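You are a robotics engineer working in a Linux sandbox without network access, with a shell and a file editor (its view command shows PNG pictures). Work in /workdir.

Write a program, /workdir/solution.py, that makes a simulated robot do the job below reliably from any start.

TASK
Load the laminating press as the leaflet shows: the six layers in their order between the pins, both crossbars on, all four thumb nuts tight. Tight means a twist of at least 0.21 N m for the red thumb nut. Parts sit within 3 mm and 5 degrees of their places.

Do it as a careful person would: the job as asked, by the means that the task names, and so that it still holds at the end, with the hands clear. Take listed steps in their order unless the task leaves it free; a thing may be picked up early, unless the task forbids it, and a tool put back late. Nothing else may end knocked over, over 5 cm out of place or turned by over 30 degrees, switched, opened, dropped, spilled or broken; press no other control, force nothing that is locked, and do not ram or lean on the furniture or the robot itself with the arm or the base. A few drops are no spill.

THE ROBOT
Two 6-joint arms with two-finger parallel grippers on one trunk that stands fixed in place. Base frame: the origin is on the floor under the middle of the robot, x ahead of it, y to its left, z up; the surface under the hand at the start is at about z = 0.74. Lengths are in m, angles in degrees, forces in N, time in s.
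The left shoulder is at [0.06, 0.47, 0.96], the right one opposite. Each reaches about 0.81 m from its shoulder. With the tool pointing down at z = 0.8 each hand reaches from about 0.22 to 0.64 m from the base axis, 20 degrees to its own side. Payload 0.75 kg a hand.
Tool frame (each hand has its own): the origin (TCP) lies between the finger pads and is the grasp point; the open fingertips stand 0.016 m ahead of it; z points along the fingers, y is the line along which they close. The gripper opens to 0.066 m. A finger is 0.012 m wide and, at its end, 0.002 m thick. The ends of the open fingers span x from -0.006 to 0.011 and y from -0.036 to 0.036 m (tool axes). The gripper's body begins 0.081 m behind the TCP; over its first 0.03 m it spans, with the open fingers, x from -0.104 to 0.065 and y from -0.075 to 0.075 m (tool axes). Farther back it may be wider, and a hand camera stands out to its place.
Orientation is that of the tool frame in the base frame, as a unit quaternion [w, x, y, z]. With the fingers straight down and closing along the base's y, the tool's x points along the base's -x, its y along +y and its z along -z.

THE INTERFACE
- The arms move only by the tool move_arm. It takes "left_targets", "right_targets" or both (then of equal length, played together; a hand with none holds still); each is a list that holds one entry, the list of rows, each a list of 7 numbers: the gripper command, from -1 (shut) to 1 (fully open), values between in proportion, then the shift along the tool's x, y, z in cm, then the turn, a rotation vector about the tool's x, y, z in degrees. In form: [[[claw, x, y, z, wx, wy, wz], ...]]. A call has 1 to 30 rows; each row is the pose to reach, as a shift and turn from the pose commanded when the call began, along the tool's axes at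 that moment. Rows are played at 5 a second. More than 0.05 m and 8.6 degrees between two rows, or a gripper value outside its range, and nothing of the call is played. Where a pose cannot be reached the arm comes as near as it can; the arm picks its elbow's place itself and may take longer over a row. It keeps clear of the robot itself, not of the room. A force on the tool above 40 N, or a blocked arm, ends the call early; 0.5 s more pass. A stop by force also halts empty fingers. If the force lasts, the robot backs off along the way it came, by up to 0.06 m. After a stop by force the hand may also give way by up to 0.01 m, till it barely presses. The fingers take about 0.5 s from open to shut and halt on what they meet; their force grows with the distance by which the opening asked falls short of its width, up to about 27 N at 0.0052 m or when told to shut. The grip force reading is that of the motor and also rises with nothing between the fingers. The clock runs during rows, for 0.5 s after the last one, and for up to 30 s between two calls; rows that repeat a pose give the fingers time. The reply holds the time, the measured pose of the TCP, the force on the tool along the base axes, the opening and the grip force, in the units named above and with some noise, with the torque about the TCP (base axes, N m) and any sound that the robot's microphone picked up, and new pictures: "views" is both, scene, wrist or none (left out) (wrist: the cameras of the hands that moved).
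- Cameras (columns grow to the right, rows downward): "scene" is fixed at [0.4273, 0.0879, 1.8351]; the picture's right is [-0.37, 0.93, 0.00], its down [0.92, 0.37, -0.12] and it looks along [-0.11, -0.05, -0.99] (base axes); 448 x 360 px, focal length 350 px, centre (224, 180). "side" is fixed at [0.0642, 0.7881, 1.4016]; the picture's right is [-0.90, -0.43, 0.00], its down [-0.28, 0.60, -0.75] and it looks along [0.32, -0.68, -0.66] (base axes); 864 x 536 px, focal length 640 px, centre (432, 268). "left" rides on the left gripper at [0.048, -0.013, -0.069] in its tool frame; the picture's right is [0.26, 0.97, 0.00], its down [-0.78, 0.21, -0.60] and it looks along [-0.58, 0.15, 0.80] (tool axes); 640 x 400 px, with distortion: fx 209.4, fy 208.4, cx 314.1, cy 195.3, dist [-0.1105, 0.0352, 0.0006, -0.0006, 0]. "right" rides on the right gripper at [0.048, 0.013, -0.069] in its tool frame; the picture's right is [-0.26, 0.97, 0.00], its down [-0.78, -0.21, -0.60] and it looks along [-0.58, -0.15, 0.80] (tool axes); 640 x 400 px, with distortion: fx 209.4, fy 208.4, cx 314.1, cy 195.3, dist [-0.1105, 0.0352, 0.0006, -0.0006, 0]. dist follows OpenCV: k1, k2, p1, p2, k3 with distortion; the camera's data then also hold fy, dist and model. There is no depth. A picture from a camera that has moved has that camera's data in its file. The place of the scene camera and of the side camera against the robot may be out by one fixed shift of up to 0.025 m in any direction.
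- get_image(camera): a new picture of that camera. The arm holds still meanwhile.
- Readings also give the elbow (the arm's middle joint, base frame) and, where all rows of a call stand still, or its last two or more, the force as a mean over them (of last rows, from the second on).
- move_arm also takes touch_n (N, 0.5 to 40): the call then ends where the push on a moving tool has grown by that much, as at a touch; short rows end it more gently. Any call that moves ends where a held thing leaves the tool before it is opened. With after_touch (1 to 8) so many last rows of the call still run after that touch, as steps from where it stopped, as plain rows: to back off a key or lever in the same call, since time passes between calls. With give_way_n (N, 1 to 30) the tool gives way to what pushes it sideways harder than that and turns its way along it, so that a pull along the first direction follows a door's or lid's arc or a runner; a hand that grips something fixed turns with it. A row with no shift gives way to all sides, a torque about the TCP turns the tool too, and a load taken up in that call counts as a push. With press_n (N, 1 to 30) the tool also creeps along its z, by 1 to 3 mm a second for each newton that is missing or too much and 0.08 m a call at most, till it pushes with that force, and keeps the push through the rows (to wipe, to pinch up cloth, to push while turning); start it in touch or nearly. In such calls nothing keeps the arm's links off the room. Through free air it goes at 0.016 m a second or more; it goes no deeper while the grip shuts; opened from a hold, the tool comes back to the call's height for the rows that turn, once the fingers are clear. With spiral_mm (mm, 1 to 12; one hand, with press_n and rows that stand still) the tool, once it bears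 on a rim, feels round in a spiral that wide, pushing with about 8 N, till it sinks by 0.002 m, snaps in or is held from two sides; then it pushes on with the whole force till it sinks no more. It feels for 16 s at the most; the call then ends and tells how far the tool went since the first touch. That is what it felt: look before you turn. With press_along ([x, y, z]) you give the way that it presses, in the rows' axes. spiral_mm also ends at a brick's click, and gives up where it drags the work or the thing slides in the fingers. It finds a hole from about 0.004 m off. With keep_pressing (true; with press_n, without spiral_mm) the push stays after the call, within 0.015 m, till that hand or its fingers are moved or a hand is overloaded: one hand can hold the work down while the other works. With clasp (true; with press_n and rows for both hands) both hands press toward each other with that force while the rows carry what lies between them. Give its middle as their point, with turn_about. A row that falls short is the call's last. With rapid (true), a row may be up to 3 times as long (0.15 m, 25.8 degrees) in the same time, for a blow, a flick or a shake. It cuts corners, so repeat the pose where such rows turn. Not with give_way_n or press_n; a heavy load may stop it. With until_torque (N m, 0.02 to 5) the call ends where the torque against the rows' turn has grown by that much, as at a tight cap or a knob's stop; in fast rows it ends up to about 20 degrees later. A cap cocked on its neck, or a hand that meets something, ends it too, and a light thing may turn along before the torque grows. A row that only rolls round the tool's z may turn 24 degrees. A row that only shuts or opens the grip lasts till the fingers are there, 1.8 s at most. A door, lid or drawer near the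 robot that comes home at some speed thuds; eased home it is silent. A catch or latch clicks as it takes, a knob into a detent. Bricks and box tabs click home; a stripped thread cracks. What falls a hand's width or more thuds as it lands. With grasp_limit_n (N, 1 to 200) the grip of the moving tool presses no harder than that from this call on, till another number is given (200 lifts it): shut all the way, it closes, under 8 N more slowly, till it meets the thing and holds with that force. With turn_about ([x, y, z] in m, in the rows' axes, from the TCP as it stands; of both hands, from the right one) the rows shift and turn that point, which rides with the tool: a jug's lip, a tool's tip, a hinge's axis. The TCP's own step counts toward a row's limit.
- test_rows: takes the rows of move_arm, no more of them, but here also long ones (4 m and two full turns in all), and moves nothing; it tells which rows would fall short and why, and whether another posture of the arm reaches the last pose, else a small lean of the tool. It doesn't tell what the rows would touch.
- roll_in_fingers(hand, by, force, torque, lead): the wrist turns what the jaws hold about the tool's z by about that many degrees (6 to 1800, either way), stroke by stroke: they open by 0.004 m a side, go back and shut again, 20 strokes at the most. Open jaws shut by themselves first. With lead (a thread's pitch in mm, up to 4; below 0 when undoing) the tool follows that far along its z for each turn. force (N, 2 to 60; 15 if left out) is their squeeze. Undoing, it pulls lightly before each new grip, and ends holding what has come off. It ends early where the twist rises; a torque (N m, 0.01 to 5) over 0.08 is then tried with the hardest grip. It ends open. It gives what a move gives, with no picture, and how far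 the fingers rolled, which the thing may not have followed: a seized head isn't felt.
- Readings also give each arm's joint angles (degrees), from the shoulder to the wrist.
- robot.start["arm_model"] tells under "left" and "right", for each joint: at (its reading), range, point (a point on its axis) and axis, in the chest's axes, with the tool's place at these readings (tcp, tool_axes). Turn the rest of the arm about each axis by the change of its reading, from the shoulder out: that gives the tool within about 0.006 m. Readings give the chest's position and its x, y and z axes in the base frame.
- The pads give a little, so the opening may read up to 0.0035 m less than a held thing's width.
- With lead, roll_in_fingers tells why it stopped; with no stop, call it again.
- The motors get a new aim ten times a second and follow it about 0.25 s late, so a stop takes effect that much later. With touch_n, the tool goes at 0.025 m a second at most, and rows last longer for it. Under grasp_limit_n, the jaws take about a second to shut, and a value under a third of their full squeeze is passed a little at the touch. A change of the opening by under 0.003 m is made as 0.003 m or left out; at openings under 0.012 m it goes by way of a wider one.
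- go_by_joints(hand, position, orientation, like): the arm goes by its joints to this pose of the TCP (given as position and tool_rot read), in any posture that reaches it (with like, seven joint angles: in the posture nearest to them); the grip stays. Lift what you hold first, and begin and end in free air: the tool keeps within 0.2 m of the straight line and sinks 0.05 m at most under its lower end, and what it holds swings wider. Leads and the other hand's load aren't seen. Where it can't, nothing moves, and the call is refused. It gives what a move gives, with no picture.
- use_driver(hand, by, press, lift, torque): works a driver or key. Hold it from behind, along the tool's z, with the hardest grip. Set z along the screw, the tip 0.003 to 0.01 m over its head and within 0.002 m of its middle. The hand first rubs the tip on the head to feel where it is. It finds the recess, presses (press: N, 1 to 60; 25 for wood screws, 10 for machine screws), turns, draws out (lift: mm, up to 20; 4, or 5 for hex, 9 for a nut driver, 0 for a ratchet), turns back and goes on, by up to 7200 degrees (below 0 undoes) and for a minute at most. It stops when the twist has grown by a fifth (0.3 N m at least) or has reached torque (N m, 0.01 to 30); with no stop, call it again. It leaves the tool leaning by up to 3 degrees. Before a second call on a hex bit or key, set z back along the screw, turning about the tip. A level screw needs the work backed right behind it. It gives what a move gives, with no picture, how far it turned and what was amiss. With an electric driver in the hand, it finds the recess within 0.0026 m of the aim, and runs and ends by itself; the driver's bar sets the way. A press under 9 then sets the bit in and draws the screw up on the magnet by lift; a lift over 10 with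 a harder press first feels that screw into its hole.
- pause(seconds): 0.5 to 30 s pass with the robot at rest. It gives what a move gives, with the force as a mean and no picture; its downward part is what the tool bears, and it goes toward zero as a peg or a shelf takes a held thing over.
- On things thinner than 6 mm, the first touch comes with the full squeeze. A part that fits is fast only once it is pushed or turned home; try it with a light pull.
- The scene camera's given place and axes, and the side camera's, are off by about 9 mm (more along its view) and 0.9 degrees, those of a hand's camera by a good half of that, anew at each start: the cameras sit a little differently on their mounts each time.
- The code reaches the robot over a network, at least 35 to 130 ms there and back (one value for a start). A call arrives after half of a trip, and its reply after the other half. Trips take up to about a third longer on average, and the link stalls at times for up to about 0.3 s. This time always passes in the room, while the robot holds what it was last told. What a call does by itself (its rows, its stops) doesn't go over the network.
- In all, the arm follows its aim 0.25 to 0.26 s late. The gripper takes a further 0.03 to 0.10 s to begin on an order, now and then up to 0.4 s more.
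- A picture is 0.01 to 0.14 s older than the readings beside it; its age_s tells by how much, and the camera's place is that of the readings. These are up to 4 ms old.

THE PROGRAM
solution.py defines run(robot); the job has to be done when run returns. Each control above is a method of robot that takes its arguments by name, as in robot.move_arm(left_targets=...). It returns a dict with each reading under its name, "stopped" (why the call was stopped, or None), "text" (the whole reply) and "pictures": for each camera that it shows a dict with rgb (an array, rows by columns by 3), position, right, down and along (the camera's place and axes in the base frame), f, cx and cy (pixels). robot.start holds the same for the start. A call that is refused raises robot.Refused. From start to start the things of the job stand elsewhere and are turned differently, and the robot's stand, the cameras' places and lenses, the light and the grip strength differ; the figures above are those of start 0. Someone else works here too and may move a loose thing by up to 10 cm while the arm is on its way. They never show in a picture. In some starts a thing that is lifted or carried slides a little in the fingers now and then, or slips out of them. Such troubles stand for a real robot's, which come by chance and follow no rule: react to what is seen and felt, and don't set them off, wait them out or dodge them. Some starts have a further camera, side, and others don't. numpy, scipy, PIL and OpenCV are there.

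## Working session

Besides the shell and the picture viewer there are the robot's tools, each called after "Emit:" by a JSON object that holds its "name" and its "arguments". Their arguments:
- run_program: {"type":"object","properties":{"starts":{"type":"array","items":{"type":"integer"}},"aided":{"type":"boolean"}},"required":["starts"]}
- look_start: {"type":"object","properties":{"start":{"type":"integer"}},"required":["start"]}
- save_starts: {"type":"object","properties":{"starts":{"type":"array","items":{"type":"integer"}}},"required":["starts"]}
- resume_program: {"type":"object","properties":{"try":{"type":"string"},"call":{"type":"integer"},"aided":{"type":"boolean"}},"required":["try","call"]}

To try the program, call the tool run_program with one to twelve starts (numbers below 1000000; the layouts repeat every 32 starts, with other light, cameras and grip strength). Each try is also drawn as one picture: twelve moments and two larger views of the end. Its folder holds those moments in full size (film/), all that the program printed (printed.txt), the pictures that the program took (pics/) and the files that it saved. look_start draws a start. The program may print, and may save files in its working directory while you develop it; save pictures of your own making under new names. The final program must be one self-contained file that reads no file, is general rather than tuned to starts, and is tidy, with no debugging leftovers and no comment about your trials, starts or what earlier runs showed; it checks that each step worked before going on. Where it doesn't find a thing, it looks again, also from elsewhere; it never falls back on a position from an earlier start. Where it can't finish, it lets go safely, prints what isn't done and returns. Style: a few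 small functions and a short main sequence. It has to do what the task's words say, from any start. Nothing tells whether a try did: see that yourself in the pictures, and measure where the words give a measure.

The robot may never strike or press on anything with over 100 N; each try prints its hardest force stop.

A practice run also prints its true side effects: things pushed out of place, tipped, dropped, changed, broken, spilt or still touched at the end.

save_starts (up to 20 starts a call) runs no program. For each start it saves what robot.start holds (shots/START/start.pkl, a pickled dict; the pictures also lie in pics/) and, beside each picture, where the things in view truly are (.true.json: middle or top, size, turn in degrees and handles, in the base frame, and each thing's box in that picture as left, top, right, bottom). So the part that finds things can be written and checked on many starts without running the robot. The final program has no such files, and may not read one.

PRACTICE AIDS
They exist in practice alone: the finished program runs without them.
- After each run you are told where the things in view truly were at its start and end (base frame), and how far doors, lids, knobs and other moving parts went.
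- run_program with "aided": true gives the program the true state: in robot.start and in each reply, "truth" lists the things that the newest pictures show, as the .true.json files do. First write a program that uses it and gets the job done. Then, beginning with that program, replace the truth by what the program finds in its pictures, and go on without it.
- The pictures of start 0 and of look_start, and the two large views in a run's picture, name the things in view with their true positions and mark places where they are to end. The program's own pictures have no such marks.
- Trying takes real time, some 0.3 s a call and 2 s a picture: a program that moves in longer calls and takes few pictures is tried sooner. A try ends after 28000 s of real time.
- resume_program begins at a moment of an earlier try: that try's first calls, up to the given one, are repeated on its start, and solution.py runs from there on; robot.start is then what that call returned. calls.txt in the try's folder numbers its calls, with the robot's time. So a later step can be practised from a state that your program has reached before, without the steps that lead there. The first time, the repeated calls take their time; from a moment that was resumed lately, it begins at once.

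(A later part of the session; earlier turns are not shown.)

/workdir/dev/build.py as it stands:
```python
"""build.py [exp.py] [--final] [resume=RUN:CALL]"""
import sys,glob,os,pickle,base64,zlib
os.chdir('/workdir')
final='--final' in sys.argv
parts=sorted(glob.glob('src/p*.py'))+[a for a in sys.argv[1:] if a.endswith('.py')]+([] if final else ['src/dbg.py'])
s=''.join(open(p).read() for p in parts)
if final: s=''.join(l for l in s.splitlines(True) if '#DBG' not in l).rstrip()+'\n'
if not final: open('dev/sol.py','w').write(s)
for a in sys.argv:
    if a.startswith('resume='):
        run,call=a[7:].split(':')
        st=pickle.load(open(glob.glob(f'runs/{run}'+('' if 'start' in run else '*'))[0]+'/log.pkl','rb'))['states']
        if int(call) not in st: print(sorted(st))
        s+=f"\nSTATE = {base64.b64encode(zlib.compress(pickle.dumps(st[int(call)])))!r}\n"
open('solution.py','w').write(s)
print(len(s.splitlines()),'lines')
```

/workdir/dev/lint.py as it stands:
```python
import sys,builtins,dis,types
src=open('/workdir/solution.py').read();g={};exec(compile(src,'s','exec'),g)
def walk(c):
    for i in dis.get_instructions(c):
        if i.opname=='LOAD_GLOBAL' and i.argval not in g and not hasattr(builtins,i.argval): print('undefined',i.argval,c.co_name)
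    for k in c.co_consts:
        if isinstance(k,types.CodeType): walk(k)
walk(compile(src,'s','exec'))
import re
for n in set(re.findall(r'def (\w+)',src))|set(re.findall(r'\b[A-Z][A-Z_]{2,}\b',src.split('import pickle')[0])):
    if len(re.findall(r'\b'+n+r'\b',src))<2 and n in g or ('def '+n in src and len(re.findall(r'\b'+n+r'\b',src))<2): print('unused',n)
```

Emit:
{"name": "run_program", "arguments": {"starts": [6016,7008,7009,7012,7022,7034,7035,7036,7037,7039,7032,7018], "aided": true}}

```text
start 6016: the program ran to its end; ended at 2017 s after 888 calls; force stops 0; side effects: none; picture: runs/042_start6016/film.png
truly, at the start (base frame, m): press bed middle [0.347, 0.044, 0.8], turned 9.0 degrees; cork pad middle [0.428, 0.392, 0.756], turned -82.0 degrees; green backing strip middle [0.273, -0.25, 0.755], turned -104.0 degrees; plywood core middle [0.292, 0.344, 0.763], turned 150.0 degrees; white laminate strip middle [0.27, 0.37, 0.755], turned -82.0 degrees; cork pad middle [0.433, -0.29, 0.756], turned -104.0 degrees; black caul middle [0.285, -0.252, 0.765], turned 102.0 degrees; beech crossbar middle [0.528, 0.132, 0.749], turned -86.0 degrees; beech crossbar middle [0.538, -0.037, 0.749], turned -88.0 degrees; red thumb nut middle [0.595, 0.295, 0.749], turned 92.0 degrees; red thumb nut middle [0.494, 0.248, 0.749], turned 86.0 degrees; red thumb nut middle [0.451, -0.089, 0.749], turned -55.0 degrees; red thumb nut middle [0.561, -0.246, 0.749], turned -83.0 degrees; batten rest middle [0.355, -0.271, 0.747], turned -104.0 degrees; batten rest middle [0.349, 0.381, 0.747], turned -82.0 degrees; leaflet middle [0.671, 0.011, 0.873], turned -90.0 degrees
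truly, at the end (base frame, m): press bed middle [0.332, -0.014, 0.8], turned -1.0 degrees; cork pad middle [0.332, -0.014, 0.772], turned -1.0 degrees; green backing strip middle [0.332, -0.014, 0.776], turned 179.0 degrees; plywood core middle [0.331, -0.013, 0.784], turned 179.0 degrees; white laminate strip middle [0.332, -0.014, 0.793], turned -1.0 degrees; cork pad middle [0.332, -0.014, 0.796], turned 179.0 degrees; black caul middle [0.332, -0.014, 0.808], turned -1.0 degrees; beech crossbar middle [0.278, -0.012, 0.826], turned -91.0 degrees; beech crossbar middle [0.388, -0.015, 0.826], turned -91.0 degrees; red thumb nut middle [0.388, 0.035, 0.844], turned 134.0 degrees; red thumb nut middle [0.278, 0.037, 0.844], turned -170.0 degrees; red thumb nut middle [0.276, -0.063, 0.843], turned 93.0 degrees; red thumb nut middle [0.386, -0.065, 0.843], turned -176.0 degrees
The press is loaded and its four thumb nuts are tight.
[ WARN:0@2437.840] global loadsave.cpp:1617 imencodeWithMetadata Unsupported depth image for selected encoder is fallbacked to CV_8U.

start 7008: the program ran to its end; ended at 2544 s after 1155 calls; force stops 0; side effects: none; picture: runs/042_start7008/film.png
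truly, at the start (base frame, m): press bed middle [0.347, 0.044, 0.8], turned 9.0 degrees; cork pad middle [0.428, 0.392, 0.756], turned -82.0 degrees; green backing strip middle [0.273, -0.25, 0.755], turned -104.0 degrees; plywood core middle [0.292, 0.344, 0.763], turned 150.0 degrees; white laminate strip middle [0.27, 0.37, 0.755], turned -82.0 degrees; cork pad middle [0.433, -0.29, 0.756], turned -104.0 degrees; black caul middle [0.285, -0.252, 0.765], turned 102.0 degrees; beech crossbar middle [0.528, 0.132, 0.749], turned -86.0 degrees; beech crossbar middle [0.538, -0.037, 0.749], turned -88.0 degrees; red thumb nut middle [0.595, 0.295, 0.749], turned 92.0 degrees; red thumb nut middle [0.494, 0.248, 0.749], turned 86.0 degrees; red thumb nut middle [0.451, -0.089, 0.749], turned -55.0 degrees; red thumb nut middle [0.561, -0.246, 0.749], turned -83.0 degrees; batten rest middle [0.355, -0.271, 0.747], turned -104.0 degrees; batten rest middle [0.349, 0.381, 0.747], turned -82.0 degrees; leaflet middle [0.671, 0.011, 0.873], turned -90.0 degrees
truly, at the end (base frame, m): press bed middle [0.339, -0.013, 0.8], turned -4.0 degrees; cork pad middle [0.339, -0.012, 0.772], turned -4.0 degrees; green backing strip middle [0.338, -0.013, 0.776], turned 176.0 degrees; plywood core middle [0.338, -0.012, 0.784], turned 176.0 degrees; white laminate strip middle [0.339, -0.012, 0.793], turned -4.0 degrees; cork pad middle [0.339, -0.012, 0.796], turned 176.0 degrees; black caul middle [0.339, -0.012, 0.808], turned -4.0 degrees; beech crossbar middle [0.285, -0.009, 0.826], turned -94.0 degrees; beech crossbar middle [0.394, -0.016, 0.826], turned -94.0 degrees; red thumb nut middle [0.397, 0.034, 0.844], turned 135.0 degrees; red thumb nut middle [0.287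, 0.041, 0.844], turned 180.0 degrees; red thumb nut middle [0.28, -0.059, 0.843], turned 77.0 degrees; red thumb nut middle [0.39, -0.066, 0.843], turned 164.0 degrees
The press is loaded and its four thumb nuts are tight.
[ WARN:0@2905.026] global loadsave.cpp:1617 imencodeWithMetadata Unsupported depth image for selected encoder is fallbacked to CV_8U.

start 7009: the program ran to its end; ended at 2814 s after 1168 calls; force stops 0; side effects: none; picture: runs/042_start7009/film.png
truly, at the start (base frame, m): press bed middle [0.441, 0.056, 0.8], turned -178.0 degrees; cork pad middle [0.519, 0.265, 0.756], turned -105.0 degrees; green backing strip middle [0.361, -0.165, 0.755], turned -90.0 degrees; plywood core middle [0.47, 0.359, 0.76], turned -100.0 degrees; white laminate strip middle [0.364, 0.305, 0.755], turned -105.0 degrees; cork pad middle [0.526, -0.165, 0.756], turned -90.0 degrees; black caul middle [0.413, -0.161, 0.763], turned -90.0 degrees; beech crossbar middle [0.679, 0.166, 0.749], turned -87.0 degrees; beech crossbar middle [0.613, 0.15, 0.749], turned -93.0 degrees; red thumb nut middle [0.678, 0.364, 0.749], turned -63.0 degrees; red thumb nut middle [0.608, 0.343, 0.749], turned -104.0 degrees; red thumb nut middle [0.615, -0.077, 0.749], turned 126.0 degrees; red thumb nut middle [0.529, -0.304, 0.749], turned 89.0 degrees; batten rest middle [0.446, -0.165, 0.747], turned -90.0 degrees; batten rest middle [0.441, 0.285, 0.747], turned -105.0 degrees
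truly, at the end (base frame, m): press bed middle [0.371, 0.07, 0.8], turned -134.0 degrees; cork pad middle [0.371, 0.069, 0.772], turned 46.0 degrees; green backing strip middle [0.372, 0.069, 0.776], turned 46.0 degrees; plywood core middle [0.372, 0.07, 0.784], turned -134.0 degrees; white laminate strip middle [0.372, 0.07, 0.793], turned 46.0 degrees; cork pad middle [0.371, 0.07, 0.796], turned 46.0 degrees; black caul middle [0.372, 0.07, 0.808], turned 46.0 degrees; beech crossbar middle [0.41, 0.108, 0.826], turned -44.0 degrees; beech crossbar middle [0.334, 0.03, 0.826], turned -44.0 degrees; red thumb nut middle [0.445, 0.074, 0.843], turned -153.0 degrees; red thumb nut middle [0.374, 0.144, 0.844], turned -55.0 degrees; red thumb nut middle [0.369, -0.005, 0.843], turned 10.0 degrees; red thumb nut middle [0.297, 0.065, 0.844], turned -87.0 degrees
The press is loaded and its four thumb nuts are tight.
[ WARN:0@3067.286] global loadsave.cpp:1617 imencodeWithMetadata Unsupported depth image for selected encoder is fallbacked to CV_8U.

start 7012: the program ran to its end; ended at 2387 s after 1032 calls; force stops 0; side effects: none; picture: runs/042_start7012/film.png
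truly, at the start (base frame, m): press bed middle [0.356, -0.141, 0.8], turned 178.0 degrees; cork pad middle [0.422, 0.266, 0.756], turned -65.0 degrees; green backing strip middle [0.278, -0.366, 0.755], turned -93.0 degrees; plywood core middle [0.296, 0.025, 0.747], turned -7.0 degrees; white laminate strip middle [0.278, 0.198, 0.755], turned -65.0 degrees; cork pad middle [0.443, -0.375, 0.756], turned -93.0 degrees; black caul middle [0.258, -0.345, 0.765], turned -97.0 degrees; beech crossbar middle [0.546, 0.003, 0.749], turned -90.0 degrees; beech crossbar middle [0.536, -0.203, 0.749], turned -89.0 degrees; red thumb nut middle [0.554, 0.256, 0.749], turned -163.0 degrees; red thumb nut middle [0.462, 0.059, 0.749], turned -163.0 degrees; red thumb nut middle [0.637, -0.322, 0.749], turned 55.0 degrees; red thumb nut middle [0.587, -0.434, 0.749], turned -30.0 degrees; batten rest middle [0.363, -0.371, 0.747], turned -93.0 degrees; batten rest middle [0.35, 0.232, 0.747], turned -65.0 degrees; leaflet middle [0.681, -0.063, 0.873], turned -92.0 degrees
truly, at the end (base frame, m): press bed middle [0.348, 0.011, 0.8], turned 162.0 degrees; cork pad middle [0.348, 0.01, 0.796], turned -18.0 degrees; green backing strip middle [0.348, 0.01, 0.776], turned 162.0 degrees; plywood core middle [0.348, 0.011, 0.784], turned -18.0 degrees; white laminate strip middle [0.349, 0.01, 0.793], turned -18.0 degrees; cork pad middle [0.348, 0.011, 0.772], turned 162.0 degrees; black caul middle [0.348, 0.011, 0.808], turned 162.0 degrees; beech crossbar middle [0.401, -0.007, 0.826], turned -108.0 degrees; beech crossbar middle [0.297, 0.027, 0.826], turned -108.0 degrees; red thumb nut middle [0.311, 0.075, 0.844], turned -54.0 degrees; red thumb nut middle [0.416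, 0.041, 0.844], turned -90.0 degrees; red thumb nut middle [0.385, -0.054, 0.844], turned 50.0 degrees; red thumb nut middle [0.28, -0.02, 0.844], turned 93.0 degrees
The press is loaded and its four thumb nuts are tight.
[ WARN:0@2704.228] global loadsave.cpp:1617 imencodeWithMetadata Unsupported depth image for selected encoder is fallbacked to CV_8U.

start 7022: the program ran to its end; ended at 2096 s after 940 calls; force stops 0; side effects: none; picture: runs/042_start7022/film.png
truly, at the start (base frame, m): press bed middle [0.401, -0.012, 0.8], turned -173.0 degrees; cork pad middle [0.47, 0.271, 0.756], turned -97.0 degrees; green backing strip middle [0.312, -0.24, 0.755], turned -90.0 degrees; plywood core middle [0.341, 0.373, 0.763], turned -19.0 degrees; white laminate strip middle [0.312, 0.292, 0.755], turned -97.0 degrees; cork pad middle [0.477, -0.241, 0.756], turned -90.0 degrees; black caul middle [0.349, -0.231, 0.765], turned 62.0 degrees; beech crossbar middle [0.575, 0.14, 0.749], turned -90.0 degrees; beech crossbar middle [0.582, -0.041, 0.749], turned -92.0 degrees; red thumb nut middle [0.694, 0.411, 0.749], turned -13.0 degrees; red thumb nut middle [0.576, 0.291, 0.749], turned 103.0 degrees; red thumb nut middle [0.57, -0.181, 0.749], turned -66.0 degrees; red thumb nut middle [0.631, -0.24, 0.749], turned -111.0 degrees; batten rest middle [0.391, 0.281, 0.747], turned -97.0 degrees; batten rest middle [0.397, -0.241, 0.747], turned -90.0 degrees
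truly, at the end (base frame, m): press bed middle [0.379, -0.015, 0.8], turned 176.0 degrees; cork pad middle [0.379, -0.014, 0.772], turned -4.0 degrees; green backing strip middle [0.379, -0.015, 0.776], turned 176.0 degrees; plywood core middle [0.378, -0.014, 0.784], turned -4.0 degrees; white laminate strip middle [0.379, -0.014, 0.793], turned -4.0 degrees; cork pad middle [0.379, -0.014, 0.796], turned 176.0 degrees; black caul middle [0.379, -0.015, 0.808], turned -4.0 degrees; beech crossbar middle [0.325, -0.011, 0.826], turned 86.0 degrees; beech crossbar middle [0.435, -0.019, 0.826], turned -94.0 degrees; red thumb nut middle [0.437, 0.032, 0.844], turned -153.0 degrees; red thumb nut middle [0.327, 0.039, 0.844], turned -171.0 degrees; red thumb nut middle [0.321, -0.061, 0.843], turned 41.0 degrees; red thumb nut middle [0.43, -0.068, 0.843], turned 130.0 degrees
The press is loaded and its four thumb nuts are tight.
[ WARN:0@2568.721] global loadsave.cpp:1617 imencodeWithMetadata Unsupported depth image for selected encoder is fallbacked to CV_8U.

start 7034: the program ran to its end; ended at 1862 s after 802 calls; force stops 0; side effects: none; picture: runs/042_start7034/film.png
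truly, at the start (base frame, m): press bed middle [0.351, -0.023, 0.8], turned 6.0 degrees; cork pad middle [0.421, 0.331, 0.756], turned -104.0 degrees; green backing strip middle [0.263, -0.238, 0.755], turned -94.0 degrees; plywood core middle [0.292, 0.218, 0.756], turned -104.0 degrees; white laminate strip middle [0.266, 0.371, 0.755], turned -104.0 degrees; cork pad middle [0.427, -0.251, 0.756], turned -94.0 degrees; black caul middle [0.289, -0.233, 0.765], turned 149.0 degrees; beech crossbar middle [0.527, 0.14, 0.749], turned -91.0 degrees; beech crossbar middle [0.528, -0.016, 0.749], turned -87.0 degrees; red thumb nut middle [0.601, 0.327, 0.749], turned -62.0 degrees; red thumb nut middle [0.434, 0.161, 0.749], turned -83.0 degrees; red thumb nut middle [0.521, -0.205, 0.749], turned -90.0 degrees; red thumb nut middle [0.584, -0.258, 0.749], turned -177.0 degrees; batten rest middle [0.348, -0.244, 0.747], turned -94.0 degrees; leaflet middle [0.69, 0.002, 0.873], turned -99.0 degrees; batten rest middle [0.343, 0.351, 0.747], turned -104.0 degrees
truly, at the end (base frame, m): press bed middle [0.349, -0.024, 0.8], turned 6.0 degrees; cork pad middle [0.35, -0.024, 0.772], turned 6.0 degrees; green backing strip middle [0.35, -0.024, 0.776], turned -174.0 degrees; plywood core middle [0.35, -0.023, 0.784], turned 6.0 degrees; white laminate strip middle [0.35, -0.024, 0.793], turned 6.0 degrees; cork pad middle [0.35, -0.024, 0.796], turned -174.0 degrees; black caul middle [0.35, -0.024, 0.808], turned -174.0 degrees; beech crossbar middle [0.296, -0.028, 0.826], turned -84.0 degrees; beech crossbar middle [0.405, -0.018, 0.826], turned -84.0 degrees; red thumb nut middle [0.399, 0.031, 0.844], turned -36.0 degrees; red thumb nut middle [0.29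, 0.021, 0.844], turned 82.0 degrees; red thumb nut middle [0.3, -0.079, 0.843], turned 41.0 degrees; red thumb nut middle [0.409, -0.068, 0.843], turned 89.0 degrees
The press is loaded and its four thumb nuts are tight.
[ WARN:0@2233.019] global loadsave.cpp:1617 imencodeWithMetadata Unsupported depth image for selected encoder is fallbacked to CV_8U.

start 7035: the program ran to its end; ended at 2102 s after 942 calls; force stops 0; side effects: none; picture: runs/042_start7035/film.png
truly, at the start (base frame, m): press bed middle [0.39, -0.05, 0.8], turned -90.0 degrees; cork pad middle [0.435, 0.235, 0.756], turned -90.0 degrees; green backing strip middle [0.27, -0.335, 0.755], turned -90.0 degrees; plywood core middle [0.241, 0.066, 0.754], turned -74.0 degrees; white laminate strip middle [0.275, 0.235, 0.755], turned -90.0 degrees; cork pad middle [0.435, -0.335, 0.756], turned -90.0 degrees; black caul middle [0.351, -0.389, 0.763], turned 101.0 degrees; beech crossbar middle [0.525, 0.04, 0.749], turned -90.0 degrees; beech crossbar middle [0.525, -0.14, 0.749], turned -90.0 degrees; red thumb nut middle [0.512, 0.266, 0.749], turned -76.0 degrees; red thumb nut middle [0.525, 0.16, 0.749], turned -90.0 degrees; red thumb nut middle [0.525, -0.26, 0.749], turned -90.0 degrees; red thumb nut middle [0.508, -0.371, 0.749], turned 95.0 degrees; batten rest middle [0.355, -0.335, 0.747], turned -90.0 degrees; batten rest middle [0.355, 0.235, 0.747], turned -90.0 degrees; leaflet middle [0.709, -0.05, 0.873], turned -90.0 degrees
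truly, at the end (base frame, m): press bed middle [0.313, -0.01, 0.8], turned -75.0 degrees; cork pad middle [0.313, -0.01, 0.796], turned -74.0 degrees; green backing strip middle [0.314, -0.01, 0.776], turned -75.0 degrees; plywood core middle [0.313, -0.01, 0.784], turned -74.0 degrees; white laminate strip middle [0.313, -0.01, 0.793], turned -75.0 degrees; cork pad middle [0.313, -0.01, 0.772], turned -75.0 degrees; black caul middle [0.313, -0.01, 0.808], turned 105.0 degrees; beech crossbar middle [0.3, 0.043, 0.826], turned -165.0 degrees; beech crossbar middle [0.328, -0.064, 0.826], turned -165.0 degrees; red thumb nut middle [0.25, 0.03, 0.844], turned 19.0 degrees; red thumb nut middle [0.347, 0.057, 0.844], turned -26.0 degrees; red thumb nut middle [0.376, -0.049, 0.844], turned -145.0 degrees; red thumb nut middle [0.28, -0.076, 0.844], turned -80.0 degrees
The press is loaded and its four thumb nuts are tight.
[ WARN:0@2559.564] global loadsave.cpp:1617 imencodeWithMetadata Unsupported depth image for selected encoder is fallbacked to CV_8U.

start 7036: the program ran to its end; ended at 2697 s after 1210 calls; force stops 0; side effects: none; picture: runs/042_start7036/film.png
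truly, at the start (base frame, m): press bed middle [0.387, -0.062, 0.8], turned 172.0 degrees; cork pad middle [0.483, 0.203, 0.756], turned -89.0 degrees; green backing strip middle [0.318, -0.34, 0.755], turned -93.0 degrees; plywood core middle [0.344, 0.2, 0.763], turned 35.0 degrees; white laminate strip middle [0.323, 0.199, 0.755], turned -89.0 degrees; cork pad middle [0.482, -0.349, 0.756], turned -93.0 degrees; black caul middle [0.326, -0.285, 0.765], turned 75.0 degrees; beech crossbar middle [0.575, 0.043, 0.749], turned -101.0 degrees; beech crossbar middle [0.586, -0.173, 0.749], turned -87.0 degrees; red thumb nut middle [0.64, 0.194, 0.749], turned 59.0 degrees; red thumb nut middle [0.586, 0.158, 0.749], turned -89.0 degrees; red thumb nut middle [0.568, -0.373, 0.749], turned -47.0 degrees; red thumb nut middle [0.679, -0.436, 0.749], turned -176.0 degrees; batten rest middle [0.403, 0.201, 0.747], turned -89.0 degrees; batten rest middle [0.403, -0.344, 0.747], turned -93.0 degrees
truly, at the end (base frame, m): press bed middle [0.373, 0.008, 0.8], turned 179.0 degrees; cork pad middle [0.373, 0.009, 0.796], turned -1.0 degrees; green backing strip middle [0.373, 0.008, 0.776], turned 179.0 degrees; plywood core middle [0.372, 0.009, 0.784], turned -1.0 degrees; white laminate strip middle [0.373, 0.009, 0.793], turned -1.0 degrees; cork pad middle [0.372, 0.009, 0.772], turned 179.0 degrees; black caul middle [0.372, 0.008, 0.808], turned -1.0 degrees; beech crossbar middle [0.428, 0.008, 0.826], turned -91.0 degrees; beech crossbar middle [0.318, 0.009, 0.826], turned -90.0 degrees; red thumb nut middle [0.428, 0.058, 0.844], turned -124.0 degrees; red thumb nut middle [0.318, 0.059, 0.844], turned 130.0 degrees; red thumb nut middle [0.317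, -0.041, 0.844], turned 138.0 degrees; red thumb nut middle [0.427, -0.042, 0.844], turned 115.0 degrees
The press is loaded and its four thumb nuts are tight.
[ WARN:0@3037.003] global loadsave.cpp:1617 imencodeWithMetadata Unsupported depth image for selected encoder is fallbacked to CV_8U.

start 7037: the program ran to its end; ended at 2060 s after 916 calls; force stops 0; side effects: none; picture: runs/042_start7037/film.png
truly, at the start (base frame, m): press bed middle [0.442, 0.052, 0.8], turned -78.0 degrees; cork pad middle [0.525, 0.359, 0.756], turned -87.0 degrees; green backing strip middle [0.366, -0.242, 0.755], turned -91.0 degrees; plywood core middle [0.437, 0.447, 0.759], turned 85.0 degrees; white laminate strip middle [0.365, 0.35, 0.755], turned -87.0 degrees; cork pad middle [0.531, -0.244, 0.756], turned -91.0 degrees; black caul middle [0.364, -0.322, 0.765], turned -57.0 degrees; beech crossbar middle [0.617, 0.151, 0.749], turned -101.0 degrees; beech crossbar middle [0.58, -0.052, 0.749], turned -85.0 degrees; red thumb nut middle [0.604, 0.394, 0.749], turned -107.0 degrees; red thumb nut middle [0.603, 0.256, 0.749], turned -99.0 degrees; red thumb nut middle [0.668, -0.178, 0.749], turned -91.0 degrees; red thumb nut middle [0.653, -0.119, 0.749], turned 159.0 degrees; batten rest middle [0.451, -0.243, 0.747], turned -91.0 degrees; batten rest middle [0.445, 0.354, 0.747], turned -87.0 degrees
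truly, at the end (base frame, m): press bed middle [0.369, 0.007, 0.8], turned -91.0 degrees; cork pad middle [0.369, 0.007, 0.772], turned -91.0 degrees; green backing strip middle [0.368, 0.007, 0.776], turned -91.0 degrees; plywood core middle [0.369, 0.008, 0.784], turned -91.0 degrees; white laminate strip middle [0.369, 0.008, 0.793], turned -91.0 degrees; cork pad middle [0.368, 0.008, 0.796], turned -91.0 degrees; black caul middle [0.368, 0.008, 0.808], turned 89.0 degrees; beech crossbar middle [0.369, 0.063, 0.826], turned 179.0 degrees; beech crossbar middle [0.368, -0.047, 0.826], turned 179.0 degrees; red thumb nut middle [0.319, 0.063, 0.844], turned -36.0 degrees; red thumb nut middle [0.419, 0.062, 0.843], turned 95.0 degrees; red thumb nut middle [0.318, -0.047, 0.844], turned 93.0 degrees; red thumb nut middle [0.418, -0.048, 0.843], turned -3.0 degrees
The press is loaded and its four thumb nuts are tight.
[ WARN:0@2476.809] global loadsave.cpp:1617 imencodeWithMetadata Unsupported depth image for selected encoder is fallbacked to CV_8U.

start 7039: the program ran to its end; ended at 2288 s after 971 calls; force stops 0; side effects: none; picture: runs/042_start7039/film.png
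truly, at the start (base frame, m): press bed middle [0.44, -0.097, 0.8], turned -88.0 degrees; cork pad middle [0.515, 0.206, 0.756], turned -98.0 degrees; green backing strip middle [0.356, -0.4, 0.755], turned -103.0 degrees; plywood core middle [0.352, 0.205, 0.763], turned -117.0 degrees; white laminate strip middle [0.356, 0.227, 0.755], turned -98.0 degrees; cork pad middle [0.517, -0.437, 0.756], turned -103.0 degrees; black caul middle [0.398, -0.326, 0.765], turned -14.0 degrees; beech crossbar middle [0.618, -0.037, 0.749], turned -112.0 degrees; beech crossbar middle [0.6, -0.2, 0.749], turned -89.0 degrees; red thumb nut middle [0.643, 0.2, 0.749], turned -78.0 degrees; red thumb nut middle [0.615, 0.116, 0.749], turned -93.0 degrees; red thumb nut middle [0.616, -0.326, 0.749], turned -107.0 degrees; red thumb nut middle [0.685, -0.426, 0.749], turned 41.0 degrees; batten rest middle [0.436, 0.216, 0.747], turned -98.0 degrees; batten rest middle [0.439, -0.419, 0.747], turned -103.0 degrees
truly, at the end (base frame, m): press bed middle [0.359, -0.038, 0.8], turned -93.0 degrees; cork pad middle [0.359, -0.037, 0.796], turned -92.0 degrees; green backing strip middle [0.36, -0.038, 0.776], turned -93.0 degrees; plywood core middle [0.36, -0.037, 0.784], turned -93.0 degrees; white laminate strip middle [0.36, -0.038, 0.793], turned -93.0 degrees; cork pad middle [0.36, -0.038, 0.772], turned -93.0 degrees; black caul middle [0.359, -0.037, 0.808], turned 88.0 degrees; beech crossbar middle [0.361, 0.017, 0.826], turned 177.0 degrees; beech crossbar middle [0.357, -0.093, 0.826], turned 176.0 degrees; red thumb nut middle [0.312, 0.019, 0.844], turned 155.0 degrees; red thumb nut middle [0.412, 0.015, 0.844], turned 73.0 degrees; red thumb nut middle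 [0.307, -0.09, 0.844], turned 108.0 degrees; red thumb nut middle [0.407, -0.095, 0.843], turned 155.0 degrees
The press is loaded and its four thumb nuts are tight.
[ WARN:0@2628.824] global loadsave.cpp:1617 imencodeWithMetadata Unsupported depth image for selected encoder is fallbacked to CV_8U.

start 7032: the program ran to its end; ended at 2016 s after 887 calls; force stops 0; side effects: none; picture: runs/042_start7032/film.png
truly, at the start (base frame, m): press bed middle [0.407, -0.075, 0.8], turned 81.0 degrees; cork pad middle [0.521, 0.273, 0.756], turned -80.0 degrees; green backing strip middle [0.37, -0.335, 0.755], turned -90.0 degrees; plywood core middle [0.426, 0.232, 0.761], turned 96.0 degrees; white laminate strip middle [0.363, 0.247, 0.755], turned -80.0 degrees; cork pad middle [0.535, -0.335, 0.756], turned -90.0 degrees; black caul middle [0.442, -0.414, 0.762], turned -98.0 degrees; beech crossbar middle [0.644, 0.044, 0.749], turned -99.0 degrees; beech crossbar middle [0.646, -0.147, 0.749], turned -102.0 degrees; red thumb nut middle [0.649, 0.218, 0.749], turned -95.0 degrees; red thumb nut middle [0.569, 0.056, 0.749], turned -115.0 degrees; red thumb nut middle [0.614, -0.268, 0.749], turned -80.0 degrees; red thumb nut middle [0.66, -0.327, 0.749], turned 56.0 degrees; batten rest middle [0.442, 0.26, 0.747], turned -80.0 degrees; batten rest middle [0.455, -0.335, 0.747], turned -90.0 degrees
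truly, at the end (base frame, m): press bed middle [0.375, -0.011, 0.8], turned 87.0 degrees; cork pad middle [0.374, -0.011, 0.796], turned -93.0 degrees; green backing strip middle [0.375, -0.012, 0.776], turned -93.0 degrees; plywood core middle [0.375, -0.011, 0.784], turned 87.0 degrees; white laminate strip middle [0.375, -0.012, 0.793], turned -93.0 degrees; cork pad middle [0.375, -0.011, 0.772], turned -93.0 degrees; black caul middle [0.375, -0.011, 0.808], turned -93.0 degrees; beech crossbar middle [0.378, 0.044, 0.826], turned -3.0 degrees; beech crossbar middle [0.372, -0.065, 0.826], turned -3.0 degrees; red thumb nut middle [0.328, 0.047, 0.844], turned -168.0 degrees; red thumb nut middle [0.428, 0.041, 0.844], turned 97.0 degrees; red thumb nut middle [0.322, -0.063, 0.844], turned 99.0 degrees; red thumb nut middle [0.421, -0.069, 0.844], turned -59.0 degrees
The press is loaded and its four thumb nuts are tight.
[ WARN:0@2362.017] global loadsave.cpp:1617 imencodeWithMetadata Unsupported depth image for selected encoder is fallbacked to CV_8U.

start 7018: the program ran to its end; ended at 2167 s after 971 calls; force stops 0; side effects: none; picture: runs/042_start7018/film.png
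truly, at the start (base frame, m): press bed middle [0.401, 0.07, 0.8], turned 80.0 degrees; cork pad middle [0.526, 0.355, 0.756], turned -91.0 degrees; green backing strip middle [0.359, -0.259, 0.755], turned -79.0 degrees; plywood core middle [0.394, 0.361, 0.763], turned -129.0 degrees; white laminate strip middle [0.366, 0.357, 0.755], turned -91.0 degrees; cork pad middle [0.521, -0.228, 0.756], turned -79.0 degrees; black caul middle [0.415, -0.261, 0.764], turned -107.0 degrees; beech crossbar middle [0.544, 0.117, 0.749], turned -96.0 degrees; beech crossbar middle [0.574, -0.039, 0.749], turned -112.0 degrees; red thumb nut middle [0.693, 0.376, 0.749], turned -63.0 degrees; red thumb nut middle [0.678, 0.289, 0.749], turned 3.0 degrees; red thumb nut middle [0.667, -0.102, 0.749], turned -82.0 degrees; red thumb nut middle [0.641, -0.2, 0.749], turned -102.0 degrees; batten rest middle [0.443, -0.243, 0.747], turned -79.0 degrees; batten rest middle [0.446, 0.356, 0.747], turned -91.0 degrees
truly, at the end (base frame, m): press bed middle [0.359, 0.003, 0.8], turned 89.0 degrees; cork pad middle [0.359, 0.004, 0.772], turned -91.0 degrees; green backing strip middle [0.36, 0.004, 0.776], turned -91.0 degrees; plywood core middle [0.36, 0.003, 0.784], turned 89.0 degrees; white laminate strip middle [0.359, 0.004, 0.793], turned -91.0 degrees; cork pad middle [0.36, 0.003, 0.796], turned -91.0 degrees; black caul middle [0.36, 0.004, 0.808], turned -91.0 degrees; beech crossbar middle [0.359, 0.058, 0.826], turned 178.0 degrees; beech crossbar middle [0.359, -0.051, 0.826], turned 179.0 degrees; red thumb nut middle [0.311, 0.059, 0.844], turned 125.0 degrees; red thumb nut middle [0.41, 0.057, 0.843], turned 102.0 degrees; red thumb nut middle [0.408,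 -0.053, 0.844], turned -175.0 degrees; red thumb nut middle [0.308, -0.051, 0.844], turned 146.0 degrees
The press is loaded and its four thumb nuts are tight.
[ WARN:0@2659.614] global loadsave.cpp:1617 imencodeWithMetadata Unsupported depth image for selected encoder is fallbacked to CV_8U.
```

```bash
cd /workdir; for f in runs/042_start*/trace.txt runs/041_start*/trace.txt; do echo "$(dirname $f | cut -c6-) twists: $(grep SCREWED $f | tail -4 | awk '{printf "%s ", $5}') | $(grep TROUBLE $f | cut -d' ' -f4- | sort | uniq -c | tr -s ' ' | tr '\n' ';' | cut -c1-260)"; done; grep -h bias runs/042*/trace.txt | awk '{print $12}' | tr '\n' ' '
```

```text
042_start6016 twists: 0.59 0.58 0.64 0.56  | 
042_start7008 twists: 0.52 0.36 0.46 0.36  |  1 the right arm was stopped on its way;
042_start7009 twists: 0.48 0.55 0.81 0.58  | 
042_start7012 twists: 0.77 0.59 0.59 0.55  | 
042_start7018 twists: 0.5 0.47 0.48 0.45  |  2 the thumb nut does not lie in its place;
042_start7022 twists: 0.54 0.55 0.53 0.56  | 
042_start7032 twists: 0.67 0.69 0.68 0.74  |  1 the left wrist was stopped;
042_start7034 twists: 0.57 0.56 0.56 0.52  | 
042_start7035 twists: 0.61 0.57 0.55 0.59  |  1 the crossbar is not where it was; 1 the green backing strip does not go in;
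042_start7036 twists: 0.48 0.42 0.42 0.44  |  1 the left arm was stopped on its way;
042_start7037 twists: 0.58 0.58 0.57 0.59  |  1 the left arm was stopped on its way;
042_start7039 twists: 0.43 0.64 0.56 0.59  |  1 the crossbar is not where it was;
041_start5003 twists: 0.54 0.57 0.61 0.61  |  1 the crossbar is not where it was; 1 the left arm was stopped on its way; 1 the thumb nut does not go in;
041_start5011 twists: 0.56 0.56 0.6 0.57  | 
041_start6016 twists: 0.12 0.37  |  5 a thumb nut is not on its stud; 1 the crossbar is not where it was; 4 the fingers missed a thumb nut; 1 the press bed is not where it was; 5 the right wrist was stopped;
041_start6017 twists: 0.58 0.55 0.64 0.69  |  1 the left arm was stopped on its way;
041_start6018 twists: 0.58 0.71 0.61 0.63  |  1 the left arm was stopped on its way; 1 the left wrist was stopped; 2 the right wrist was stopped; 1 the thumb nut is not where it was;
041_start6019 twists: 0.52 0.55 0.56 0.53  | 
041_start6021 twists: 0.56 0.56 0.62 0.63  |  1 the black caul is not where it was; 1 the press bed is not where it was;
041_start6022 twists: 0.57 0.63 0.69 0.44  |  1 the right arm was stopped on its way;
041_start6023 twists: 0.5 0.54 0.59 0.55  |  1 the thumb nut is not where it was;
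041_start6029 twists: 0.57 0.63 0.59 0.55  | 
041_start6039 twists: 0.64 0.55 0.58 0.59  |  1 the thumb nut is not where it was;
041_start6041 twists: 0.58 0.55 0.56 0.65  | 
-0.0006] -0.0002] -0.0013] -0.0014] -0.0017] -0.0004] -0.0014] -0.0022] -0.0013] -0.] -0.0018] -0.0001] -0.0009] -0.0009] -0.0016] -0.0002] -0.0014] -0.002] 0.0002] -0.0002] -0.0002] -0.0014] -0.0014] -0.0004] 
```

```bash
cd /workdir && python3 dev/build.py --final && python3 dev/lint.py; awk 'length>120' solution.py | wc -l; grep -n "DBG\|note(\|truth\|open(\|pickle\|start [0-9]\|trial" solution.py; sed -n 1,215p solution.py
```

```text
1608 lines
unused run
0
"""Loads the laminating press: six layers, two crossbars, four thumb nuts.

The scene camera tells roughly where things are. Each hand's camera is calibrated on its own
fingers and on the press bed, and then measures parts by fitting their edges. Lengths are in
metres and angles in degrees. A pose is a 4 x 4 matrix; a thing's origin is the middle of its top
face, with x along its length.
"""
import contextlib
import itertools
from collections import namedtuple

import cv2
import numpy as np
from numpy.linalg import inv, norm
from scipy.ndimage import map_coordinates
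from scipy.optimize import least_squares
from scipy.spatial import ConvexHull
from scipy.spatial.transform import Rotation


class Trouble(Exception):
    """A step did not work."""


# ---------------------------------------------------------------- poses and solids

def shift(x=0.0, y=0.0, z=0.0):
    pose = np.eye(4)
    pose[:3, 3] = x, y, z
    return pose


def turn(x=0.0, y=0.0, z=0.0):
    pose = np.eye(4)
    pose[:3, :3] = cv2.Rodrigues(np.radians([x, y, z]))[0]
    return pose


def turn_of(pose):
    return Rotation.from_matrix(pose[:3, :3]).as_rotvec(degrees=True)


def yaw_of(pose):
    return np.degrees(np.arctan2(pose[1, 0], pose[0, 0]))


def tilt_of(pose):
    return np.degrees(np.arccos(min(1.0, abs(pose[2, 2]))))


def level(pose, z):
    return shift(pose[0, 3], pose[1, 3], z) @ turn(z=yaw_of(pose))


def facing(pose, like):
    """Of the two poses of a symmetric thing the one that points like the other."""
    return pose @ turn(z=180 * (pose[:3, 0] @ like[:3, 0] < 0))


def nudge(pose, step):
    """The pose after a shift and a turn (six numbers) along its own axes."""
    return pose @ shift(*step[:3]) @ turn(*step[3:])


def gap(pose, other):
    """The nudge that leads from one pose to the other."""
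    between = inv(pose) @ other
    return np.r_[between[:3, 3], turn_of(between)]


def apart(pose, other):
    """How far two poses differ, a degree counting as 2 mm."""
    return norm(gap(pose, other) * np.repeat([1, 0.002], 3))


def apply(pose, points):
    return np.asarray(points, float) @ pose[:3, :3].T + pose[:3, 3]


def wrap(angle, period=360):
    return (angle + period / 2) % period - period / 2


class Solid:
    """A convex piece: its planes, and points spaced along its edges."""

    def __init__(self, corners, spacing=0.002):
        self.corners = corners = np.asarray(corners, float)
        self.hull = hull = ConvexHull(corners)
        normals = hull.equations[:, :3]
        self.planes = np.unique(hull.equations.round(7), axis=0)
        rows = []
        for face, neighbours in enumerate(hull.neighbors):
            for k, other in enumerate(neighbours):
                if other > face and normals[face] @ normals[other] < 0.999:
                    a, b = corners[np.delete(hull.simplices[face], k)]
                    n = max(1, int(norm(b - a) / spacing))
                    rows += [(a + (b - a) * (i + 0.5) / n, (b - a) / n, normals[face], normals[other])
                             for i in range(n)]
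        self.edges = np.array(rows).transpose(1, 0, 2)

    def outline(self, eye):
        """Points and directions of the silhouette and of the sharp edges that face the eye."""
        points, steps, first, second = self.edges
        a, b = ((eye - points) * first).sum(1), ((eye - points) * second).sum(1)
        seen = (a * b < 0) | ((np.minimum(a, b) > 0) & ((first * second).sum(1) < 0.3))
        return np.stack([points[seen], steps[seen]])

    def scatter(self, count, rng):
        """Points strewn evenly over the faces, and the normals there."""
        a, b, c = triangles = self.corners[self.hull.simplices.T]
        areas = norm(np.cross(b - a, c - a), axis=1)
        faces, shares = rng.choice(len(areas), count, p=areas / areas.sum()), rng.dirichlet((1, 1, 1), count)
        return np.einsum("kpi,pk->pi", triangles[:, faces], shares), self.hull.equations[faces, :3]

    def hides(self, eye, points, grown=-1e-4):
        a = self.planes[:, :3] @ eye + self.planes[:, 3] - grown
        b = points @ self.planes[:, :3].T + self.planes[:, 3] - grown
        crossing = a / (a - b + 1e-15)
        entry, leaving = np.where(a > 0, crossing, 0).max(-1), np.where(b > 0, crossing, 1).min(-1)
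        return ~((a > 0) & (b > 0)).any(-1) & (entry < leaving)

    def distance(self, points):
        return (points @ self.planes[:, :3].T + self.planes[:, 3]).max(-1)


def slab(length, width, thickness):
    return Solid(list(itertools.product((-length / 2, length / 2), (-width / 2, width / 2), (-thickness, 0))))


def post(x, y, *rings):
    """A round upright piece, given as rings of (height, radius)."""
    angles = np.radians(np.arange(0, 360, 12))
    return Solid([(x + r * np.cos(a), y + r * np.sin(a), z) for z, r in rings for a in angles])


# ---------------------------------------------------------------- the things of the job

TABLE = 0.74
BED_TOP = TABLE + 0.0305
STUD_TOP, PIN_TOP, POST_RADIUS = 0.089, 0.040, 0.004
STUDS = [(x, y) for x in (-0.055, 0.055) for y in (-0.05, 0.05)]
PINS = [(side * x, y) for side in (-1, 1) for x, y in ((0.083, -0.0296), (0.1046, 0), (0.083, 0.0296))]


def bed_solids():
    solids, r = [slab(0.2694, 0.1494, 0.0265)], POST_RADIUS
    for x, y in STUDS:
        solids += [post(x, y, (0.001, 0.009), (0.00105, 0.009)), post(x, y, (0, r), (0.055, r)),
                   post(x, y, (0.055, r), (STUD_TOP - 0.001, r), (STUD_TOP, r - 0.001))]
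    return solids + [post(x, y, (0, r), (PIN_TOP - 0.002, r), (PIN_TOP, r - 0.002)) for x, y in PINS]


class Thing:
    """A part. Its guides are the pins or studs of the bed, whose height is given."""

    def __init__(self, name, colour, size, solids=None, holes=(), guides=STUD_TOP):
        self.name, self.colour, self.size, self.guides = name, colour, np.array(size), guides
        self.solids = (solids or [slab(*size)]) + [post(x, 0, (0, r), (5e-5, r)) for x, r in holes]
        self.round, self.thin, self.is_layer = size[0] == size[1], size[2] < 0.006, guides == PIN_TOP
        self.covers = {"green", "plywood", "white", "black"} - {colour} if self.is_layer else ()  # may lie on it
        xs, ys = (np.linspace(-side / 2, side / 2, int(side / 0.004)) for side in size[:2])
        self.face = np.array(list(itertools.product(xs, ys, [0])))
        if self.round:
            self.face = self.face[norm(self.face, axis=1) < size[0] / 2]
        self.surface = np.vstack([self.face] + [solid.edges[0] for solid in self.solids])
        self.pose = self.home = self.seat = None  # where it is, where it lay last, and where on the bed it sits
        self.handled = self.fell = self.lost = False
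        self.turned = self.twist = 0.0

    def distance(self, other, pose=None):
        """About how far the other thing is from this one, here or at another pose."""
        points = apply(inv(self.pose if pose is None else pose) @ other.pose, other.surface)
        return self.solids[0].distance(points).min(initial=np.inf)


def layer(name, colour, thickness):
    return Thing(name, colour, (0.2, 0.05, thickness), guides=PIN_TOP)


def crossbar():
    return Thing("crossbar", "tan", (0.136, 0.028, 0.018), holes=[(-0.05, 0.0045), (0.05, 0.0045)])


def thumb_nut():
    head, collar = post(0, 0, (-0.012, 0.0159), (0, 0.0159)), post(0, 0, (-0.018, 0.009), (-0.012, 0.009))
    bore = post(0, 0, (-0.01805, 0.0042), (-0.018, 0.0042))
    return Thing("thumb nut", "red", (0.032, 0.032, 0.018), [head, collar, bore], [(0, 0.0042)])


def press_bed():
    return Thing("press bed", "brown", (0.27, 0.15, BED_TOP - TABLE), bed_solids())


def leaflet():
    return Thing("leaflet", "white", (0.42, 0.297, 0.002))


# ---------------------------------------------------------------- seeing

# A material, its brightness, redness and blueness against the table's (as logarithms), how much they vary,
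# and how much glare of the lamps may lie on it. A second row gives its look in the shade.
COLOURS = [
    ("table", (-0.04, 0.0, 0.0), (0.12, 0.03, 0.035), 0),
    ("floor", (-0.15, 0.06, -0.19), (0.17, 0.03, 0.05), 0),
    ("black", (-0.55, 0.05, -0.035), (0.11, 0.03, 0.035), 0.25),
    ("black", (-1.05, 0.02, 0.0), (0.25, 0.05, 0.06), 0),
    ("white", (0.38, 0.0, 0.0), (0.09, 0.035, 0.05), 0),
    ("green", (-0.15, -0.20, -0.22), (0.20, 0.05, 0.05), 0.4),
    ("green", (-0.75, -0.11, -0.36), (0.20, 0.05, 0.06), 0),
    ("plywood", (0.26, 0.11, -0.22), (0.11, 0.035, 0.05), 0),
    ("tan", (0.03, 0.22, -0.42), (0.17, 0.04, 0.06), 0.2),
    ("tan", (-0.55, 0.35, -0.55), (0.15, 0.04, 0.06), 0),
    ("brown", (-0.55, 0.29, -0.23), (0.16, 0.05, 0.055), 0.35),
    ("red", (-0.65, 0.85, -0.10), (0.30, 0.18, 0.10), 0.25),
```

```bash
cd /workdir && grep "stroke\|SCREWED" runs/042_start7008/trace.txt | tail -22 | sed -E 's/\[.{150,}(.{110})$/[...\1/' | cut -c1-220; echo; grep -B3 -A0 "wrist was stopped" runs/042_start7032/trace.txt runs/041_start6018/trace.txt | cut -d/ -f3- | cut -c1-220; grep -h "TEXT" runs/042*/trace.txt | cut -d' ' -f5- | sed 's/[0-9]\+/N/g' | sort | uniq -c | sort -rn | cut -c1-220; grep -n map_coordinates solution.py
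```

```text
910 v175:   stroke 36 16 0.56 0.0289 0.0007 [24, 27, 34, 33, 36, 37, 53, 48, 56]
911 v175: SCREWED 16 0.56 0.0814
928 v177:   stroke 4 0 0.55 0.0289 0.0001 [55]
929 v177: SCREWED 0 0.55 0.0819
955 v179:   stroke 56 32 0.48 0.0293 0.0049 [32, 24, 20, 4, 7, 8, 20, 35, 48, 39, 38, 42, 24, 21]
956 v179: SCREWED 32 0.48 0.0813
982 v181:   stroke 44 12 0.48 0.0285 0.0045 [7, 18, 32, 42, 48, 39, 36, 39, 8, 0, 7]
983 v181: SCREWED 12 0.48 0.0813
999 v183:   stroke 20 0 0.41 0.0289 0.0041 [41, 24, 18, 24, 21]
1000 v183: SCREWED 0 0.41 0.0815
1024 v185:   stroke 32 0 0.46 0.0293 0.0041 [44, 44, 46, 42, 42, 18, 10, 12]
1025 v185: SCREWED 0 0.46 0.0821
1054 v187:   stroke 60 32 0.49 0.0296 0.0041 [35, 31, 30, 22, 6, 7, 14, 33, 49, 45, 45, 40, 35, 5, 7]
1055 v187: SCREWED 32 0.49 0.0817
1086 v189:   stroke 52 16 0.52 0.0296 0.0046 [0, 7, 6, 26, 46, 52, 45, 41, 41, 36, 36, 16, 8]
1087 v189: SCREWED 16 0.52 0.0813
1103 v191:   stroke 20 4 0.36 0.0289 0.0045 [30, 36, 27, 8, 22]
1104 v191: SCREWED 4 0.36 0.0813
1128 v193:   stroke 32 0 0.46 0.0289 0.0047 [41, 39, 46, 45, 42, 29, 13, 20]
1129 v193: SCREWED 0 0.46 0.0821
1149 v195:   stroke 28 4 0.36 0.0281 0.0043 [34, 36, 26, 14, 17, 18, 21]
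1150 v195: SCREWED 4 0.36 0.0815

trace.txt-837 v167:   bed [-0.55 -0.67 -0.43 0.0341 0.0253 0.14] 0.902
trace.txt-837 v167:   nut [0.51 0.0204 -0.16 0.0183 -0.0332 0.] 0.878 0.0812 [([0.427, 0.041, 0.844], 98.0, 0)]
trace.txt-842 v167:   TEXT move_arm stopped in row 2 (left hand): the torque grew by the amount asked; the commanded pose is now the measured one
trace.txt:842 v167: TROUBLE the left wrist was stopped
--
trace.txt-849 v167:   bed [0.68 -0.0155 0.74 -0.0545 -0.0915 0.0605] 0.895
trace.txt-849 v167:   nut [0.21 -0.63 -0.81 -0.0185 0.0114 0.] 0.895 0.0818 [([0.387, -0.048, 0.844], 22.0, 0)]
trace.txt-854 v167:   TEXT move_arm stopped in row 2 (right hand): the torque grew by the amount asked; the commanded pose is now the measured one
trace.txt:854 v167: TROUBLE the right wrist was stopped
--
trace.txt-868 v170:   bed [0.30 -0.26 0.63 -0.0219 -0.16 -0.12] 0.9
trace.txt-868 v170:   nut [0.32 -0.51 0.14 0.002 0.02 0.] 0.897 0.0809 [([0.387, -0.048, 0.844], 22.0, 0)]
trace.txt-873 v170:   TEXT move_arm stopped in row 2 (right hand): the torque grew by the amount asked; the commanded pose is now the measured one
trace.txt:873 v170: TROUBLE the right wrist was stopped
--
trace.txt-929 v177:   bed [0.0757 -0.50 -0.19 -0.098 -0.0241 0.10] 0.875
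trace.txt-929 v177:   nut [-0.28 -0.25 0.31 -0.0203 0.0251 -0.] 0.898 0.0813 [([0.361, 0.059, 0.844], 179.0, 0)]
trace.txt-943 v177:   TEXT move_arm stopped in row 2 (left hand): the torque grew by the amount asked; the commanded pose is now the measured one
trace.txt:943 v177: TROUBLE the left wrist was stopped
      1 TEXT move_arm stopped in row N (left hand): the torque grew by the amount asked; the commanded pose is now the measured one
      1 TEXT move_arm stopped in row N (left hand): the held thing left the tool; the commanded pose is now the measured one
      1 TEXT move_arm heard: thud | stopped in row N (right hand): the held thing left the tool; the commanded pose is now the measured one
      1 TEXT move_arm heard: thud | stopped in row N (left hand): the held thing left the tool; the commanded pose is now the measured one
15:from scipy.ndimage import map_coordinates
```

```bash
cd /workdir && sed -i '/^from scipy.ndimage import map_coordinates$/d' src/p1_geometry.py && python3 dev/build.py --final && python3 dev/lint.py && python3 -c "import solution" && rm -rf __pycache__ dev/src_043 && cp -r src dev/src_043 && cp solution.py dev/final_043.py; for n in contextlib itertools namedtuple least_squares ConvexHull Rotation; do echo $n $(grep -c $n solution.py); done; grep -n "#" solution.py | grep -v "# ---" | cut -c1-150
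```

```text
1607 lines
unused run
contextlib 2
itertools 11
namedtuple 2
least_squares 2
ConvexHull 2
Rotation 6
160:        self.covers = {"green", "plywood", "white", "black"} - {colour} if self.is_layer else ()  # may lie on it
166:        self.pose = self.home = self.seat = None  # where it is, where it lay last, and where on the bed it sits
200:# A material, its brightness, redness and blueness against the table's (as logarithms), how much they vary,
201:# and how much glare of the lamps may lie on it. A second row gives its look in the shade.
428:        self.berth = 0.012  # the room that the hand leaves round the robot's stand
606:# How far short of the bed and how high above the table the hand is, and how far it is twisted.
727:        self.bare = self.smooth = True  # maps of where the table is empty, and where only loose parts are on it
728:        self.outskirts = False  # a map of the empty table that the hands' cameras have seen
824:ALL_LEANS, LOADING_LEANS = range(-180, 180, 6), range(-12, 31, 6)  # with others the camera would not see the bed
826:STAND_EDGE = np.array([0.174, np.inf, 0.825])  # the robot keeps its hands out of what lies behind and below this
827:BED_GYRATION = 0.1015  # about a stud; it sets how the bed swings round when that stud is pulled
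1017:SIDE_VIEWS = (0, -0.07, -70), (-0.08, 0, 0), (0, 0.07, 70), (0.08, 0, 0), (0, 0, 0)  # the hand's offset and swivel
1181:    if part.thin:  # it goes between the pins however it is rolled, so the hand need not make up for that
1294:    if part.pose[2, 3] > TABLE + 0.008 and arm.pose[2, 3] < tool[2, 3] + 0.005:  # else a finger stands on something
1487:TIGHT, FIRM = 0.36, 0.55  # readings in N m, the least and the aim; they include about 0.08 of the wrist's friction
```

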